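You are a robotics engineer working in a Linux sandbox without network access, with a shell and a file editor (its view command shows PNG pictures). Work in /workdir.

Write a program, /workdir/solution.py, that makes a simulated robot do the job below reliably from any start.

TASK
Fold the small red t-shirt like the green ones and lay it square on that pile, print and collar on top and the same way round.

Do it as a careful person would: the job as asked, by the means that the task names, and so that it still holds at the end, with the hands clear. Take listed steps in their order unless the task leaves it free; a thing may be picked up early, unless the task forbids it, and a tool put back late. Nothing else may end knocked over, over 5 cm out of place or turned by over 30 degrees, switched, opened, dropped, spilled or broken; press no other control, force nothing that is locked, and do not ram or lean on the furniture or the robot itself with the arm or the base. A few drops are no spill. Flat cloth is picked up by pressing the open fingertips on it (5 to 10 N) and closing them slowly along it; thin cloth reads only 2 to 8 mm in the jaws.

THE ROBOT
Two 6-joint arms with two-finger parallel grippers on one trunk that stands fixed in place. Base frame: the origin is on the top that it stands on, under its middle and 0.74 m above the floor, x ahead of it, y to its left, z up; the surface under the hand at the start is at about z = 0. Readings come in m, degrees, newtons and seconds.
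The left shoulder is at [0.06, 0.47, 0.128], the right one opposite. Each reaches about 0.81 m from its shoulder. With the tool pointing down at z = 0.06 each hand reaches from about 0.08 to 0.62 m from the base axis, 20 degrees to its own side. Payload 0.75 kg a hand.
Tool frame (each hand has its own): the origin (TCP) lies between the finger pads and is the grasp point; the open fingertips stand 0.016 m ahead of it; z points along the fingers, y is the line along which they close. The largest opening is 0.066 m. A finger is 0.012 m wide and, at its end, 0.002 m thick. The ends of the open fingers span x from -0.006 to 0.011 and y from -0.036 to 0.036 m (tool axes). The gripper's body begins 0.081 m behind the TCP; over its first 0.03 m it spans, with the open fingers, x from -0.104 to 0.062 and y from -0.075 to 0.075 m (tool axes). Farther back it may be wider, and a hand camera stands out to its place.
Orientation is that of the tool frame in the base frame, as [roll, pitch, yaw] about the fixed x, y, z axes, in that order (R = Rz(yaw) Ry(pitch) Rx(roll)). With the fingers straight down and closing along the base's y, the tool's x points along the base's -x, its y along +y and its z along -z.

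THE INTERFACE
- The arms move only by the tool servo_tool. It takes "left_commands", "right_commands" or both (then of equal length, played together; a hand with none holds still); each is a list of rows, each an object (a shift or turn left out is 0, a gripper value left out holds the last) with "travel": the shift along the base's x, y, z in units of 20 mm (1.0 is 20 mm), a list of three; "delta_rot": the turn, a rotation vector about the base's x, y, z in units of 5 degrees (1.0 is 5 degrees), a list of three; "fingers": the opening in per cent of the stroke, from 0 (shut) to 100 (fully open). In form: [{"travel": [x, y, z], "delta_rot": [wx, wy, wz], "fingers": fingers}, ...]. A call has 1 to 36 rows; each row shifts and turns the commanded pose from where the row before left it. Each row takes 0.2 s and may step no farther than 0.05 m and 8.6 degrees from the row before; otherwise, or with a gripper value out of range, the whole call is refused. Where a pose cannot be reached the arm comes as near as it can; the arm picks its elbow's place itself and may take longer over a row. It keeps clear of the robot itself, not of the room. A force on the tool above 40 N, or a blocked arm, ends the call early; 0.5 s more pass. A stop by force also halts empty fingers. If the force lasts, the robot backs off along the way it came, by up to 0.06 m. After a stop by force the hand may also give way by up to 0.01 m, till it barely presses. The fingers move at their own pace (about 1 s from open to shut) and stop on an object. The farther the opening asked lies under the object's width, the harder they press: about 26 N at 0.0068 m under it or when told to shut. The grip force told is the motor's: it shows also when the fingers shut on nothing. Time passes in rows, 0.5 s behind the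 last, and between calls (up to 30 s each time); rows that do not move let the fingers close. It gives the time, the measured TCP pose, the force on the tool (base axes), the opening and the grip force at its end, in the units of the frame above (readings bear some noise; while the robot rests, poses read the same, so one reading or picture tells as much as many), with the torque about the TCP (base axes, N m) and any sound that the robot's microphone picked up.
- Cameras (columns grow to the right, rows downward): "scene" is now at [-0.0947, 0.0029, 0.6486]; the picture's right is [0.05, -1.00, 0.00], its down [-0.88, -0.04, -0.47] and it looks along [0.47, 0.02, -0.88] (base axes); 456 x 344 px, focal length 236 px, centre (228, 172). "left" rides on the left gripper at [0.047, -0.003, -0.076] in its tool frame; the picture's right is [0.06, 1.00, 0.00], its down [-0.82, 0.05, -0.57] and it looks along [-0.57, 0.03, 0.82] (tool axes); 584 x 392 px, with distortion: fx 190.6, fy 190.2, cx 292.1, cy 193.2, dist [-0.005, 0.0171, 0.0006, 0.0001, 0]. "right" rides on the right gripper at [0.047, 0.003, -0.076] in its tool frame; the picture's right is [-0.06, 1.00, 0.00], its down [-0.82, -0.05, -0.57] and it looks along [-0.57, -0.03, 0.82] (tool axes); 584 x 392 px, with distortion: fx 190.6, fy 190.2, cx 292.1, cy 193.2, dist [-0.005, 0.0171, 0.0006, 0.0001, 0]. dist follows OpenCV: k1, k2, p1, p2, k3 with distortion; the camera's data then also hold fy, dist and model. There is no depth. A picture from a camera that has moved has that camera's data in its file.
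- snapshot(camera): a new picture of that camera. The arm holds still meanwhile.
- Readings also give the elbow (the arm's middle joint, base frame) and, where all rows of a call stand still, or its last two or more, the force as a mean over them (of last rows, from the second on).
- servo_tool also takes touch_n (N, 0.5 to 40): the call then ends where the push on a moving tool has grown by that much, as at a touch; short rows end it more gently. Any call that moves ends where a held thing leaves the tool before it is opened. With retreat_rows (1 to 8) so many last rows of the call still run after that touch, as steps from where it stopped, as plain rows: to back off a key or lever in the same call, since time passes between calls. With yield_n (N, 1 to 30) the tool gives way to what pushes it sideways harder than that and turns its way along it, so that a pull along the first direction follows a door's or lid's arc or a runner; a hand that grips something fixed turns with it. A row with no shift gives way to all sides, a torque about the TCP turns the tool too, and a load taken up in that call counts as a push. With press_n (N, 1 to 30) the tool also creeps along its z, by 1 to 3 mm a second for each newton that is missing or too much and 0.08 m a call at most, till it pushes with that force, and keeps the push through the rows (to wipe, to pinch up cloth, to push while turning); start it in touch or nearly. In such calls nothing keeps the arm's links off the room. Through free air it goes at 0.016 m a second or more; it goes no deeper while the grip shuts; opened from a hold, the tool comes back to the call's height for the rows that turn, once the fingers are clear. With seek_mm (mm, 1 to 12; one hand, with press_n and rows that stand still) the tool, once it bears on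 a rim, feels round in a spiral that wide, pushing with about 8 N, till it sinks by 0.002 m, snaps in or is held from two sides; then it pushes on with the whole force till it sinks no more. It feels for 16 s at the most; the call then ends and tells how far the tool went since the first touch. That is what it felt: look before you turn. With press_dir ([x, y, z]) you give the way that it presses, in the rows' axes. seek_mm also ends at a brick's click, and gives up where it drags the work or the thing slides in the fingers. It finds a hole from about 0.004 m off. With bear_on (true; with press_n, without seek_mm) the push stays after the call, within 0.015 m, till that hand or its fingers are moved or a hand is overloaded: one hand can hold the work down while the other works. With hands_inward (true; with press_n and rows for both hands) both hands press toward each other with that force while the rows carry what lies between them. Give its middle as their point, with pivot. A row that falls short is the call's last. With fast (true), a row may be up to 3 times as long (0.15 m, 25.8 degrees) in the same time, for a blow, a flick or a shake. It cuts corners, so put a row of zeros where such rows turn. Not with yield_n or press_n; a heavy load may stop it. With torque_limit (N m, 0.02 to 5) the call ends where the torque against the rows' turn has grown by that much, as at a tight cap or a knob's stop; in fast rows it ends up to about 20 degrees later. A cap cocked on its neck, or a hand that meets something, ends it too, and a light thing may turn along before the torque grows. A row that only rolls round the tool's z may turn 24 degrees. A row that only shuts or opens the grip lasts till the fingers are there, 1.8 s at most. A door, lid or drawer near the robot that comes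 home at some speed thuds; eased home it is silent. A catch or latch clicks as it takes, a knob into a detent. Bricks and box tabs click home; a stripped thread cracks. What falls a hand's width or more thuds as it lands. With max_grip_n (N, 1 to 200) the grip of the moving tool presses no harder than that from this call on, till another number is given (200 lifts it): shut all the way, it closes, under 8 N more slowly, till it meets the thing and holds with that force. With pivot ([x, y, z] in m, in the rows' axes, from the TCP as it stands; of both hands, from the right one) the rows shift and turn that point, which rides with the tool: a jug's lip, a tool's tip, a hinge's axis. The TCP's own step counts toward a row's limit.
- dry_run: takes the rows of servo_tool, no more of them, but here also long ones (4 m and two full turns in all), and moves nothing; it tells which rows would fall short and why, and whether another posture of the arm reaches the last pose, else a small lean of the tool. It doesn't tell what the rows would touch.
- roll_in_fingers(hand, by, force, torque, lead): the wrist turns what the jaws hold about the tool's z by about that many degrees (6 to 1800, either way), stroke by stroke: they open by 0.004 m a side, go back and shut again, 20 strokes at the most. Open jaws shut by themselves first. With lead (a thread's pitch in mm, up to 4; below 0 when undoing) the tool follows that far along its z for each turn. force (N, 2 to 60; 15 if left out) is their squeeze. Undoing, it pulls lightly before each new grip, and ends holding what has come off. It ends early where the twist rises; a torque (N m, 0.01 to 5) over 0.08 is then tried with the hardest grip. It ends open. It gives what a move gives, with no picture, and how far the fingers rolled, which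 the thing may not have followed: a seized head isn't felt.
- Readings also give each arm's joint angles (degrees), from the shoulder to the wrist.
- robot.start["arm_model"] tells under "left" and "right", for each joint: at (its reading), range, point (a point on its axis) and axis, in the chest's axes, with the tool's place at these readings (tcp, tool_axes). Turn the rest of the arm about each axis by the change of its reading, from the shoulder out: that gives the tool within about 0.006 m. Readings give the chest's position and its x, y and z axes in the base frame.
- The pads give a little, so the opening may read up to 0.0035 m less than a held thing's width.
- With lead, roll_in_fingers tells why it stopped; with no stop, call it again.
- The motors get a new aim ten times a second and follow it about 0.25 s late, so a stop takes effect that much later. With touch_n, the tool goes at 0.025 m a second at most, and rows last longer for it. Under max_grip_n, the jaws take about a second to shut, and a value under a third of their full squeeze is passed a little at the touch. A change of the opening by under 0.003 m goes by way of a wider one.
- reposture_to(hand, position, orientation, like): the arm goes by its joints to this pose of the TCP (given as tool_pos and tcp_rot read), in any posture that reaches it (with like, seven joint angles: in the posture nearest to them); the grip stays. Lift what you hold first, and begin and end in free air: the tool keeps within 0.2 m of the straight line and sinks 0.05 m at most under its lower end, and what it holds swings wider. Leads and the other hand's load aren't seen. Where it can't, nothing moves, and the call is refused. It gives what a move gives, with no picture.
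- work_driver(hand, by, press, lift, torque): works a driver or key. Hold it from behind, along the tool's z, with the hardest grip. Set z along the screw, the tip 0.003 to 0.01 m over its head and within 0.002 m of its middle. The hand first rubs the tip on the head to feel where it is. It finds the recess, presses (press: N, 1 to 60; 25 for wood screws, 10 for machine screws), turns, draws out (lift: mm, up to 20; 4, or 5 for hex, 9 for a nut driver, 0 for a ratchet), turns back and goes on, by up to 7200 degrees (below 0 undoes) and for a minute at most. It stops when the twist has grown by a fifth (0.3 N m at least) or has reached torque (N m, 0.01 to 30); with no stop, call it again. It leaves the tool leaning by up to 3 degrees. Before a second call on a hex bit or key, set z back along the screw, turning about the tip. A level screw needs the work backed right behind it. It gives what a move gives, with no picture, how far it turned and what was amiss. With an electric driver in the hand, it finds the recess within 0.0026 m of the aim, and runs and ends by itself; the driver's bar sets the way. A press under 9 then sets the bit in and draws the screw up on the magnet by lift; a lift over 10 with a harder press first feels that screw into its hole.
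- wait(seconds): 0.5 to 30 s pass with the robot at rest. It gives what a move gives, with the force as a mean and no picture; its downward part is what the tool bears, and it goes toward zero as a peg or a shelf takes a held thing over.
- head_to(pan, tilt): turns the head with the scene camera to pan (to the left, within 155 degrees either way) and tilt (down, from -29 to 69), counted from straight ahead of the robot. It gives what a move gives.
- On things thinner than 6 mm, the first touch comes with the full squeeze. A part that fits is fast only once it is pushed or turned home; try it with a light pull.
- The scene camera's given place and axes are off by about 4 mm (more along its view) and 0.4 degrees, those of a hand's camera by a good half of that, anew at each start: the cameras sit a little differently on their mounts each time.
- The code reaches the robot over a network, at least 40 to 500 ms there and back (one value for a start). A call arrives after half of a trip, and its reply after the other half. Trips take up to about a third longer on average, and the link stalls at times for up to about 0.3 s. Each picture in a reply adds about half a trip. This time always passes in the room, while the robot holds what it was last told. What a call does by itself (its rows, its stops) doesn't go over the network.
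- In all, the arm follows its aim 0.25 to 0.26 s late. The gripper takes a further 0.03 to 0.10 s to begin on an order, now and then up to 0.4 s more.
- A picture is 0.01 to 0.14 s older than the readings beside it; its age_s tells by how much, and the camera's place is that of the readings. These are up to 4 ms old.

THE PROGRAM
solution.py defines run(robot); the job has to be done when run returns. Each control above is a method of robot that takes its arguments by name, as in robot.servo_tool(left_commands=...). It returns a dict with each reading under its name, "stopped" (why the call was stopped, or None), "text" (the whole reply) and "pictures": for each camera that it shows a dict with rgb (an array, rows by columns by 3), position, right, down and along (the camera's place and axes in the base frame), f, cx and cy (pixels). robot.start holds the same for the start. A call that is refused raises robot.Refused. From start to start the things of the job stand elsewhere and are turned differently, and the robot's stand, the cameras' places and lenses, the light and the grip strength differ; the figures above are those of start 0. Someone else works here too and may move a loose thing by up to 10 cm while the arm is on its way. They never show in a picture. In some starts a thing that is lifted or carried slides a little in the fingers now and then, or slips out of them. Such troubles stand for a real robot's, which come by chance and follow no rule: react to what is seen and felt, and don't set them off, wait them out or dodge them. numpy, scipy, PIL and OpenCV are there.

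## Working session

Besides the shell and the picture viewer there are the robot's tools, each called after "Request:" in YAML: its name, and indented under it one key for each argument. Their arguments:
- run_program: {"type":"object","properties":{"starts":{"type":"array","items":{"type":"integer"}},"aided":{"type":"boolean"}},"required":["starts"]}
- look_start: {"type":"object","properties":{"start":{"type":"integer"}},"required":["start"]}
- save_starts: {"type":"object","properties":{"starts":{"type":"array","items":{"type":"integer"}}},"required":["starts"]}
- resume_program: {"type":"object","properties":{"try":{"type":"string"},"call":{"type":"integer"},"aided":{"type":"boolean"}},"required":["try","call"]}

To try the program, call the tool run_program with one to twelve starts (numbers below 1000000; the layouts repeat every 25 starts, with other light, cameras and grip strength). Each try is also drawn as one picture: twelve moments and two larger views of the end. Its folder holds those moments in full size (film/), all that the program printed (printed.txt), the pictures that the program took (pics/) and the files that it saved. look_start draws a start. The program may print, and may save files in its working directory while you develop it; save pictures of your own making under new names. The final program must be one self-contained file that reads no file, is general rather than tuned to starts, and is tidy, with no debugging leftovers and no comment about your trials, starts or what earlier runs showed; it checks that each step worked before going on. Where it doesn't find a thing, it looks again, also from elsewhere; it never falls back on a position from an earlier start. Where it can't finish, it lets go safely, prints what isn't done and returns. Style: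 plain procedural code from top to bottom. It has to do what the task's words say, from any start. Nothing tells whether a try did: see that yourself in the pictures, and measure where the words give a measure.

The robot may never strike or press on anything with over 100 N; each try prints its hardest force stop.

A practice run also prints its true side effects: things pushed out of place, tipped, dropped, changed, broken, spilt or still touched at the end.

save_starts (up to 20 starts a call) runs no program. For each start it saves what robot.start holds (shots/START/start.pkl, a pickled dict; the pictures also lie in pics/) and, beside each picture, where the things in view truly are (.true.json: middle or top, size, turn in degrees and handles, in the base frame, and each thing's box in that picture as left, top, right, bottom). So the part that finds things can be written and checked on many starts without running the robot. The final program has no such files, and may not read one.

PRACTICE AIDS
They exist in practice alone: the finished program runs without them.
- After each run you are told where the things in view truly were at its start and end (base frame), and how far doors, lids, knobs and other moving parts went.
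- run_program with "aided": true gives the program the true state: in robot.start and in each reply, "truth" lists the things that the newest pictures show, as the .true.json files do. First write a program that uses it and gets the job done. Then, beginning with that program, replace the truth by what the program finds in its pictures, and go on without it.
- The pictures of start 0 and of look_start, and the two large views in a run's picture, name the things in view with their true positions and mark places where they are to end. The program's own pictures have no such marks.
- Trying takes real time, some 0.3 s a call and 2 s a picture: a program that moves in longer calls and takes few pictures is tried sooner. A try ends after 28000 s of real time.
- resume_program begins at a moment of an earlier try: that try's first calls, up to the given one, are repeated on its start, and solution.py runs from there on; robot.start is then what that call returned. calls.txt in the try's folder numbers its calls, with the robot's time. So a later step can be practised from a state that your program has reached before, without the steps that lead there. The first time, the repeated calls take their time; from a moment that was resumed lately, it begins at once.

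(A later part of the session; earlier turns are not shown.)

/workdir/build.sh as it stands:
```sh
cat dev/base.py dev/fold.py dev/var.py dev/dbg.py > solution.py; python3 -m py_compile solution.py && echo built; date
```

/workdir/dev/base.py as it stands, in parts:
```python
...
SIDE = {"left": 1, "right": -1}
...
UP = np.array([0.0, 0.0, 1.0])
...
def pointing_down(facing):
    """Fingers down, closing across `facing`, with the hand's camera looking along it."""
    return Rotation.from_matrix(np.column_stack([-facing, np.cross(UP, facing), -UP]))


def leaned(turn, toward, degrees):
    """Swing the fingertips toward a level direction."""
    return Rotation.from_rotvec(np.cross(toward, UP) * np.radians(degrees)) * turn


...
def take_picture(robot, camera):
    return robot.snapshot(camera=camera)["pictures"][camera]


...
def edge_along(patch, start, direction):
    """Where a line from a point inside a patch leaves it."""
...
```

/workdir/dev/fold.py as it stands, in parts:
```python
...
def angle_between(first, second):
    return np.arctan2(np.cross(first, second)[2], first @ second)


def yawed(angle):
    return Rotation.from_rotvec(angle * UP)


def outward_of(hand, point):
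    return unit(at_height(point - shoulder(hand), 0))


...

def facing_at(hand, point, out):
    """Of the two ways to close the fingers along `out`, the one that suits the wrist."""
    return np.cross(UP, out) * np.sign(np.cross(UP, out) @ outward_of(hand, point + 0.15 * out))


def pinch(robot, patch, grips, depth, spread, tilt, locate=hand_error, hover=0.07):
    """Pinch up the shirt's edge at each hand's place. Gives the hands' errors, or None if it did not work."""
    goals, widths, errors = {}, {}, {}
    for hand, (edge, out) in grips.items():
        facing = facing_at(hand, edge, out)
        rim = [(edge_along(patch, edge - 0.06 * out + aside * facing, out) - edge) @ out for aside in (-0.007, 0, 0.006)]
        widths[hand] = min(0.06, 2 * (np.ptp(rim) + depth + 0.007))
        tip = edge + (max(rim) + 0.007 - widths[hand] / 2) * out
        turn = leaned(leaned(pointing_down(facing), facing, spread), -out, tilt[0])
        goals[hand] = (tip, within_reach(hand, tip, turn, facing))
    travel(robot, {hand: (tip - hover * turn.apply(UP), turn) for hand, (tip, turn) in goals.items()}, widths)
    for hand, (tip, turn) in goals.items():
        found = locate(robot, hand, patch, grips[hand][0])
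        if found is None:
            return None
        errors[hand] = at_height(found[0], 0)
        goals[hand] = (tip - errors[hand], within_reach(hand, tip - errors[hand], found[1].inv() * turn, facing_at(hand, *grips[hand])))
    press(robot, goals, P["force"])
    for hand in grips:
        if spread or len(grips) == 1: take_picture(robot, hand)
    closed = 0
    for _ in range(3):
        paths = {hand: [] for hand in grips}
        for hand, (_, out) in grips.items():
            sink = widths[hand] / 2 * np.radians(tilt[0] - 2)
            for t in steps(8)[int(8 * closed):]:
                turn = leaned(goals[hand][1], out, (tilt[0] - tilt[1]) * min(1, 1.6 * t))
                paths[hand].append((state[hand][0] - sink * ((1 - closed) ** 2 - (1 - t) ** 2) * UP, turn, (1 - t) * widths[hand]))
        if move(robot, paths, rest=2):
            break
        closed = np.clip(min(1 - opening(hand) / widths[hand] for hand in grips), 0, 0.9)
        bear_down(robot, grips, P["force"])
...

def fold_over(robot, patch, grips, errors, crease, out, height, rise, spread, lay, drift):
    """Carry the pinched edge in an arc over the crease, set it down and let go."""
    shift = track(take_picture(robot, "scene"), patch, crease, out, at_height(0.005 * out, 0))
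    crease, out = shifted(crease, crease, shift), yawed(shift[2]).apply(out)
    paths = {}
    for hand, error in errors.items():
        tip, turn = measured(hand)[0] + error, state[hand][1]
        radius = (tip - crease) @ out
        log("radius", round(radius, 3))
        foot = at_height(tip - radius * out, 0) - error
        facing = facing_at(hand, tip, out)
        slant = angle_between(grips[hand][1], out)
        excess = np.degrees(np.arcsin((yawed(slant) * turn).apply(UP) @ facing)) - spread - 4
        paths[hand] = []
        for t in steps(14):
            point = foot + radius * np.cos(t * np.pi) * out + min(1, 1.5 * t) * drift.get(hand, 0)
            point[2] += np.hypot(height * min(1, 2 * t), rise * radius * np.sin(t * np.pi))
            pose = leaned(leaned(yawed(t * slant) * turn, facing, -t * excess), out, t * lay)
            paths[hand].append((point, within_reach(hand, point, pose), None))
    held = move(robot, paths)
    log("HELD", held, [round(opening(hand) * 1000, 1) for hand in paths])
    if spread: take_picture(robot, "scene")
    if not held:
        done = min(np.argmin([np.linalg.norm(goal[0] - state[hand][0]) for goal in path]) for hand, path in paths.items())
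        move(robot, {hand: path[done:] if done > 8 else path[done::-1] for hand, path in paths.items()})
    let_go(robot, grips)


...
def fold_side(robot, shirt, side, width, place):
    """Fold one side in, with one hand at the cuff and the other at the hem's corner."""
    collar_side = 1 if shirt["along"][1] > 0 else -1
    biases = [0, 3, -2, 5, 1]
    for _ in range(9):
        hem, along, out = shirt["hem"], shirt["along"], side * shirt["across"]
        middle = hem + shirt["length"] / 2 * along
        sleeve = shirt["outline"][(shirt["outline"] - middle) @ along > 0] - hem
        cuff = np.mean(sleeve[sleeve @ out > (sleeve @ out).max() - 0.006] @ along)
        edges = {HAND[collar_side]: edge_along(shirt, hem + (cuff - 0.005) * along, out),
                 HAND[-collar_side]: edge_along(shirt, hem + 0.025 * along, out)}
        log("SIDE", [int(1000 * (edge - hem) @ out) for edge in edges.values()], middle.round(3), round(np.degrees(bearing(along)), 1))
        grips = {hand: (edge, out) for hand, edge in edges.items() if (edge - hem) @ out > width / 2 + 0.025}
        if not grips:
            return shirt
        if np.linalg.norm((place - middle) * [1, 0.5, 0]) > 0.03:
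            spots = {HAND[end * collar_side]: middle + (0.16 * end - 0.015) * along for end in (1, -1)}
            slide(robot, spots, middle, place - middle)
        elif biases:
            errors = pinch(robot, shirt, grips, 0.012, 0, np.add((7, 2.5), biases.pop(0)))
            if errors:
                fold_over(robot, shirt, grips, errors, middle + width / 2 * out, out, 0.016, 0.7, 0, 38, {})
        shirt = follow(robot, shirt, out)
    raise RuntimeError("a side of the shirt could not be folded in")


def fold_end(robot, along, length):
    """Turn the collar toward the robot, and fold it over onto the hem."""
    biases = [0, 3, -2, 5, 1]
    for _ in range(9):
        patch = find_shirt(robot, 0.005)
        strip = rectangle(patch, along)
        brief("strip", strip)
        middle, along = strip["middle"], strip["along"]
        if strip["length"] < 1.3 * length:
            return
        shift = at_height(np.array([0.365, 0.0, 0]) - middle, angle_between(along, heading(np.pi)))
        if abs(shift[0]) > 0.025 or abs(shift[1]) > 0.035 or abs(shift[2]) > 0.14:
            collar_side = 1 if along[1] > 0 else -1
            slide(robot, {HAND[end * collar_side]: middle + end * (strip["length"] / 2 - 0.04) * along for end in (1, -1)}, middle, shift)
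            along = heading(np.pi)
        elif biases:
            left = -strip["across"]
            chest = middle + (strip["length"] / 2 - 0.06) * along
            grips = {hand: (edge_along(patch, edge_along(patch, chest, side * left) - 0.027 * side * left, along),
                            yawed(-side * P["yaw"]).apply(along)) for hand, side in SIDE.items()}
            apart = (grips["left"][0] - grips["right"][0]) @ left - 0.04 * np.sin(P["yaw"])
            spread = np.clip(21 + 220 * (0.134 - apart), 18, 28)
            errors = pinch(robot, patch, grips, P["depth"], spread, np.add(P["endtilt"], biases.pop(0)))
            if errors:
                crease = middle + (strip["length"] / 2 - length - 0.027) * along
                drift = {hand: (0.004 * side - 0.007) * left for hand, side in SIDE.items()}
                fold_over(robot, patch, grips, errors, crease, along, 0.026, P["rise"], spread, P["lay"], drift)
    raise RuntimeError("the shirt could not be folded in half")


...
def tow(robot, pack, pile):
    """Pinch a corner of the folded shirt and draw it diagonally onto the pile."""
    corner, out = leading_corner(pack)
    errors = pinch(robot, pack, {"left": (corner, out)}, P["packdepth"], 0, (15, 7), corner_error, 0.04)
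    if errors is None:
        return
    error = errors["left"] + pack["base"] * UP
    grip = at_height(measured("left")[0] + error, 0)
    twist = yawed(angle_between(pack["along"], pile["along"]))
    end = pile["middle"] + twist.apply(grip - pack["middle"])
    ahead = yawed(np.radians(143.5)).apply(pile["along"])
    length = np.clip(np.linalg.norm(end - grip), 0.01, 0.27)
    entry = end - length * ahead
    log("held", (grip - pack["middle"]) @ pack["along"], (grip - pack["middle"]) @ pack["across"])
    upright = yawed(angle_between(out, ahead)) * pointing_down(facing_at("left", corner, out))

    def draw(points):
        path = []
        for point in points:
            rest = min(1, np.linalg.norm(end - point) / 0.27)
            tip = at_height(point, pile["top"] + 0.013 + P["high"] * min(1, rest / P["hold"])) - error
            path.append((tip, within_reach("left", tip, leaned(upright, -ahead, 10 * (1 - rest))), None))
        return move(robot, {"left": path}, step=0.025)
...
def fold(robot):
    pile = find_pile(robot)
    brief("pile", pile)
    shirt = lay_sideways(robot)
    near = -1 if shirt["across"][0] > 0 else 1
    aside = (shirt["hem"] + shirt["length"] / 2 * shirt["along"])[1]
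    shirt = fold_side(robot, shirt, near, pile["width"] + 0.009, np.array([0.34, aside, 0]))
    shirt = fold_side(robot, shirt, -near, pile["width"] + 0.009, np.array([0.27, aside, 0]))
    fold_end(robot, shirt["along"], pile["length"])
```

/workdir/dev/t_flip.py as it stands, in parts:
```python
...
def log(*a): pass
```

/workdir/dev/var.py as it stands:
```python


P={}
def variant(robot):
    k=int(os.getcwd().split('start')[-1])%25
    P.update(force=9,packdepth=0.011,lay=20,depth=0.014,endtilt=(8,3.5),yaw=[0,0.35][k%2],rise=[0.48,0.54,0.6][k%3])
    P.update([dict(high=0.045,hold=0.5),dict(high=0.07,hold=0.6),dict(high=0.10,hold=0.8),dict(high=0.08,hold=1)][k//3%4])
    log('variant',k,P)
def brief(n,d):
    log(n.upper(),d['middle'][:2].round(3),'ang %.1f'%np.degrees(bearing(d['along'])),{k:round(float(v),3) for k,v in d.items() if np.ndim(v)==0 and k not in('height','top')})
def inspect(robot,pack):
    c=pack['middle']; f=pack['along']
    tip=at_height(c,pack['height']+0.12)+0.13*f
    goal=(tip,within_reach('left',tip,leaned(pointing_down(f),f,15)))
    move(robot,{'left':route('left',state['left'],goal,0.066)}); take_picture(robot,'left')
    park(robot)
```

```bash
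cd /workdir && for r in 014 015; do for d in runs/${r}_start*; do echo -n "${d##*start} "; grep -m1 '^PILE' $d/log.txt | sed 's/.*width.: \([0-9.]*\).*/\1/' | tr '\n' ' '; sed '/^STRIP/,$d' $d/log.txt | grep -E '^(SIDE|PINCH|radius)' | sed -E 's/^SIDE (\[[^]]*\]).*/S\1/; s/^PINCH (\[[^]]*\]).*/P\1/; s/radius 0?\./r/; s/, /,/g' | tr '\n' ' '; echo; done; done
```

```text
25 0.181 S[253,162] P[4.3,2.5] r135 r046 S[83,93] S[252,163] S[255,162] P[4.0,2.5] r141 r053 S[97,100] 
26 0.178 S[257,162] P[3.0,3.4] r14 r046 S[82,86] S[254,164] S[255,166] P[2.3,2.4] r143 r058 S[100,102] 
27 0.18 S[251,157] P[4.8,4.1] r138 r049 S[94,87] S[244,164] S[243,164] P[2.7,2.4] r132 r057 S[103,99] 
28 0.184 S[254,163] P[3.2,2.0] r135 r048 S[82,84] S[253,163] S[253,159] P[2.4,2.4] r136 r05 S[92,91] 
29 0.179 S[254,160] P[4.9,3.2] r138 r047 S[94,88] S[250,166] S[248,166] P[2.4,2.2] r135 r054 S[102,104] 
30 0.182 S[254,162] P[2.4,2.0] r139 r052 S[81,82] S[252,160] S[256,167] P[2.2,2.0] r14 r058 S[96,89] 
31 0.174 S[254,162] P[4.5,2.2] r14 r054 S[82,81] S[253,164] S[251,164] P[2.2,2.0] r142 r057 S[94,99] 
32 0.182 S[251,161] P[2.2,2.0] r139 r049 S[88,92] S[250,162] S[252,163] P[2.2,3.4] r135 r055 S[98,92] 
33 0.182 S[256,159] P[5.3,3.4] r14 r05 S[84,84] S[249,166] S[252,164] P[2.7,4.6] r139 r056 S[101,107] 
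34 0.176 S[256,160] P[2.3,2.1] r14 r052 S[83,81] S[250,167] S[251,162] P[2.3,2.1] r143 r058 S[92,89] 
35 0.188 S[252,160] P[1.7,2.1] r135 r045 S[94,95] S[250,160] S[248,159] P[2.1,2.9] r132 r048 S[110,103] 
36 0.179 S[253,163] P[3.3,3.0] r136 r055 S[85,87] S[252,163] S[250,160] P[3.6,2.4] r138 r051 S[102,98] 
50 0.185 S[253,163] P[2.7,2.1] r134 r045 S[85,94] S[248,164] S[256,162] P[2.4,2.1] r135 r049 S[102,97] 
51 0.177 S[253,159] P[3.4,6.0] r137 r048 S[92,88] S[251,163] S[249,168] P[2.3,2.6] r136 r061 S[100,92] 
52 0.177 S[256,160] P[2.4,2.0] r137 r049 S[88,89] S[251,162] S[252,160] P[3.9,2.9] r14 r045 S[100,97] 
53 0.182 S[254,162] P[5.5,2.2] r134 r048 S[85,91] S[252,161] S[250,161] P[2.3,2.1] r137 r05 S[99,101] 
54 0.183 S[254,161] P[2.2,2.2] r135 r045 S[95,95] S[250,164] S[247,162] P[2.2,2.2] r127 r051 S[104,97] 
55 0.177 S[255,165] P[3.1,2.2] r138 r053 S[82,84] S[255,162] S[260,170] P[4.3,4.0] r148 r061 S[97,90] 
56 0.175 S[252,161] P[4.1,2.2] r14 r052 S[85,86] S[247,163] S[248,164] P[2.2,2.2] r134 r056 S[96,97] 
57 0.18 S[254,159] P[2.5,2.2] r134 r046 S[90,88] S[249,160] S[246,146] P[3.8,3.2] r131 r044 S[97,91] 
58 0.18 S[254,156] P[2.6,2.6] r135 r045 S[90,88] S[249,168] S[249,162] P[4.0,2.6] r132 r048 S[97,105] 
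59 0.178 S[252,160] P[5.7,2.4] r136 r048 S[84,91] S[252,163] S[252,161] P[2.7,4.9] r136 r054 S[104,98] 
60 0.172 S[254,161] P[4.3,3.1] r14 r051 S[82,84] S[249,164] S[249,166] P[2.5,2.2] r137 r056 S[96,106] 
61 0.176 S[253,162] P[5.3,3.4] r14 r052 S[88,86] S[251,161] S[248,162] P[2.3,5.5] r133 r058 S[95,97] 
```

```bash
cd /workdir && python3 - <<'E'
s=open('dev/fold.py').read()
def rep(a,b):
    global s
    assert s.count(a)==1,(a,s.count(a))
    s=s.replace(a,b)
rep('''def facing_at(hand, point, out):
    """Of the two ways to close the fingers along `out`, the one that suits the wrist."""
    return np.cross(UP, out) * np.sign(np.cross(UP, out) @ outward_of(hand, point + 0.15 * out))
''','''def grip_at(edge, out, toward):
    """A place on the shirt's edge, the way out of the cloth there, and the way along it that the hand faces."""
    return edge, out, np.cross(UP, out) * np.sign(np.cross(UP, out) @ toward)
''')
rep('''    for hand, (edge, out) in grips.items():
        facing = facing_at(hand, edge, out)
''','''    for hand, (edge, out, facing) in grips.items():
''')
rep('''{hand: (tip - hover * turn.apply(UP), turn) for''','''{hand: (tip - hover * turn.apply(UP) + 0.002 * spread * grips[hand][2], turn) for''')
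rep("leaned(pointing_down(facing), facing, spread)","leaned(pointing_down(facing), -facing, spread)")
rep("facing_at(hand, *grips[hand])","grips[hand][2]")
rep("for hand, (_, out) in grips.items():","for hand, (_, out, _) in grips.items():")
rep("height, rise, spread, lay, drift):","height, rise, lay, drift):")
rep('''        facing = facing_at(hand, tip, out)
        slant = angle_between(grips[hand][1], out)
        excess = np.degrees(np.arcsin((yawed(slant) * turn).apply(UP) @ facing)) - spread - 4
''','''        facing = grip_at(tip, out, grips[hand][2])[2]
        slant = angle_between(grips[hand][1], out) * (P["unyaw"] if drift else 1)
        excess = max(0, np.degrees(np.arcsin((yawed(slant) * turn).apply(UP) @ facing)) - 4)
''')
rep('''    if spread: take_picture(robot, "scene")''','''    if drift: take_picture(robot, "scene")''')
rep('''        grips = {hand: (edge, out) for hand, edge in edges.items() if (edge - hem) @ out > width / 2 + 0.025}
''','''        behind = np.mean([(hem - edge_along(shirt, middle + end * along, -out)) @ out for end in (-0.15, 0, 0.15)])
        half = width + 0.004 - behind if behind < 0.7 * width else width / 2 + 0.009
        grips = {hand: grip_at(edge, out, outward_of(hand, edge + 0.15 * out))
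                 for hand, edge in edges.items() if (edge - hem) @ out > half + 0.028}
''')
rep("middle + width / 2 * out, out, 0.016, 0.7, 0, 38, {})","middle + half * out, out, 0.016, 0.7, 38, {})")
a=s.index("            chest = middle"); b=s.index("            if errors:\n                crease")
s=s[:a]+'''            grips = {}
            for hand, side in SIDE.items():
                rim = patch["outline"][(patch["outline"] - middle) @ left * side > 0.02]
                neck = np.mean(rim[rim @ along > (rim @ along).max() - 0.004] - middle, axis=0) @ left * side
                edge = edge_along(patch, middle + 0.15 * along + np.clip(neck + P["beside"], 0.05, 0.075) * side * left, along)
                log("neck", hand, round(neck, 3))
                grips[hand] = grip_at(edge, yawed(-side * 0.35).apply(along), side * left)
            spread = max(5, 9 + 280 * (0.125 - (grips["left"][0] - grips["right"][0]) @ left))
            errors = pinch(robot, patch, grips, P["depth"], spread, np.add(P["endtilt"], biases.pop(0)))
'''+s[b:]
rep("- length - 0.027) * along","- length - P[\"over\"]) * along")
rep("(0.004 * side - 0.007) * left","(0.005 * side - 0.003) * left")
rep('P["rise"], spread, P["lay"]','P["rise"], P["lay"]')
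rep('''    errors = pinch(robot, pack, {"left": (corner, out)},''','''    facing = grip_at(corner, out, outward_of("left", corner + 0.15 * out))[2]
    errors = pinch(robot, pack, {"left": (corner, out, facing)},''')
rep('pointing_down(facing_at("left", corner, out))','pointing_down(facing)')
s=s.replace('pile["width"] + 0.009','pile["width"]')
open('dev/fold.py','w').write(s)
v=open('dev/var.py').read()
a=v.index("    P.update(force"); b=v.index("    log('variant'")
v=v[:a]+'''    P.update(force=9,packdepth=0.011,lay=20,depth=0.012,endtilt=(7,2.5),beside=[0.007,0.015][k%2],unyaw=[1,1.8][k//2%2])
    P.update([dict(rise=0.48,over=0.027),dict(rise=0.55,over=0.032),dict(rise=0.62,over=0.036)][k//4%3])
    P.update([dict(high=0.045,hold=0.45),dict(high=0.055,hold=0.4),dict(high=0.065,hold=0.5)][k%3])
'''+v[b:]
open('dev/var.py','w').write(v)
E
sh build.sh; cat mock.py | head -50; python3 mock.py 2>&1 | tail -5; grep -vE '^#' /tmp/m_start1/log.txt | cut -c1-120 | tail -30
```

```text
built
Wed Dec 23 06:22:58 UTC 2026
# exercise the code paths with recorded pictures and an ideal arm
import os,sys,pickle,numpy as np,traceback
os.chdir('/tmp/m_start1'); sys.path.insert(0,'/workdir')
import solution as S
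from scipy.spatial.transform import Rotation as Ro
class M:
    Refused=KeyError
    def __init__(s,run,k):
        s.R={r[0]:r for r in pickle.load(open(f'/workdir/runs/{run}_start{k}/rec.pkl','rb'))}
        s.start=pickle.load(open(f'/workdir/shots/{k}/start.pkl','rb')); s.r={k:v for k,v in s.start.items()}; s.r['stopped']=None; s.r['text']=''; s.seq=[]
    def servo_tool(s,**k):
        for h in S.SIDE:
            for row in k.get(h+'_commands',[]):
                t=np.array(row.get('travel',[0,0,0]))*.02; w=np.array(row.get('delta_rot',[0,0,0]))*5
                assert np.linalg.norm(t)<=.05 and np.linalg.norm(w)<=8.6
                s.r[h+'_tool_pos']=list(s.r[h+'_tool_pos']+t); s.r[h+'_tcp_rot']=list((Ro.from_rotvec(w,degrees=True)*Ro.from_euler('xyz',s.r[h+'_tcp_rot'],degrees=True)).as_euler('xyz',degrees=True))
                if 'fingers' in row: s.r[h+'_width']=max(.002,row['fingers']*.00066)
            s.r[h+'_contact_force']=[0,0,round(max(0,(0.02-s.r[h+'_tool_pos'][2])*1500),1)]
        return dict(s.r)
    def reposture_to(s,hand,position,orientation,like): s.r[hand+'_tool_pos']=position; s.r[hand+'_tcp_rot']=orientation; return dict(s.r)
    def head_to(s,pan,tilt): s.r['head pan, tilt']=[pan,tilt]; return dict(s.r)
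    def snapshot(s,camera):
        if camera=='scene' and s.r['left_tool_pos'][2]>.27 and s.seq: s.cur=s.seq.pop(0)
        return {'text':'','pictures':{camera:s.R[s.cur][2]}}
def setup(run,k):
    m=M(run,k); r=S._Spy(m); S.state['reading']=m.start
    S.state['shoulder']={h:np.add(m.start['chest position'],m.start['arm_model'][h]['point'][1]) for h in S.SIDE}
    for h in S.SIDE: S.state[h]=S.measured(h)
    S.variant(r); S.hand_error=lambda *a:(np.zeros(3),Ro.identity()); S.park(r)
    return m,r
def t(f):
    try: return f()
    except Exception: print(traceback.format_exc()[-500:])
if __name__=='__main__':
    m,r=setup('013',5); S.corner_error=S.hand_error; S.pinch.__defaults__=(S.hand_error,0.07)
    k=[k for k,v in m.R.items() if v[1]=='scene' and v[3]['left_tool_pos'][2]>0.27]; print(k)
    m.seq=k[1:3]; sh=t(lambda:S.lay_sideways(r))
    m.seq=[k[3]]*3; t(lambda:S.fold_side(r,sh,-1 if sh['across'][0]>0 else 1,0.18,sh['hem']+sh['length']/2*sh['along']))
    m.seq=k[6:9]; t(lambda:S.fold_end(r,sh['along'],0.21))
    m.seq=[106]; t(lambda:S.tow(r,S.find_pack(r,S.heading(0),0),S.find_pile(r)))
[5, 6, 14, 32, 40, 58, 59, 68, 95, 96, 97, 105, 106, 133]
variant 1 {'force': 9, 'packdepth': 0.011, 'lay': 20, 'depth': 0.012, 'endtilt': (7, 2.5), 'beside': 0.015, 'unyaw': 1, 
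sideways 1 [-0.056 -0.002  1.856] 0.039
SLID
sideways 1 [ 0.005 -0.023 -0.029] 0.037
FLAT [0.335 0.073] ang 94.5 {'length': 0.434, 'half_width': 0.161, 'span': 0.5, 'asymmetry': 0.001}
SIDE [248, 160] [0.336 0.07  0.   ] 94.5
PINCH [2.0, 2.0] of [50, 39]
track [-0.005 -0.     0.   ] [ 0.001  0.    -0.   ] 112 1.0
radius 0.134
radius 0.05
HELD True [2.0, 2.0]
track [-0.015 -0.015  0.   ] [-0.01  -0.009  0.032] 208 0.95
SIDE [79, 83] [0.325 0.063 0.   ] 96.3
STRIP [0.284 0.064] ang 94.8 {'length': 0.435, 'width': 0.175}
SLID
STRIP [0.363 0.017] ang -179.4 {'length': 0.442, 'width': 0.169}
neck left 0.045
neck right 0.053
PINCH [2.0, 2.0] of [45, 44]
track [-0.005 -0.     0.   ] [ 0.001  0.    -0.002] 100 1.0
radius 0.219
radius 0.212
HELD True [2.0, 2.0]
STRIP [0.485 0.021] ang 177.8 {'length': 0.215, 'width': 0.173}
PINCH [2.0] of [51]
held -0.07692713781982086 0.06544627924374535
pile now [0. 0. 0.]
gap 0.29 -0.08 1.2
gap 0.29 -0.08 1.2
```

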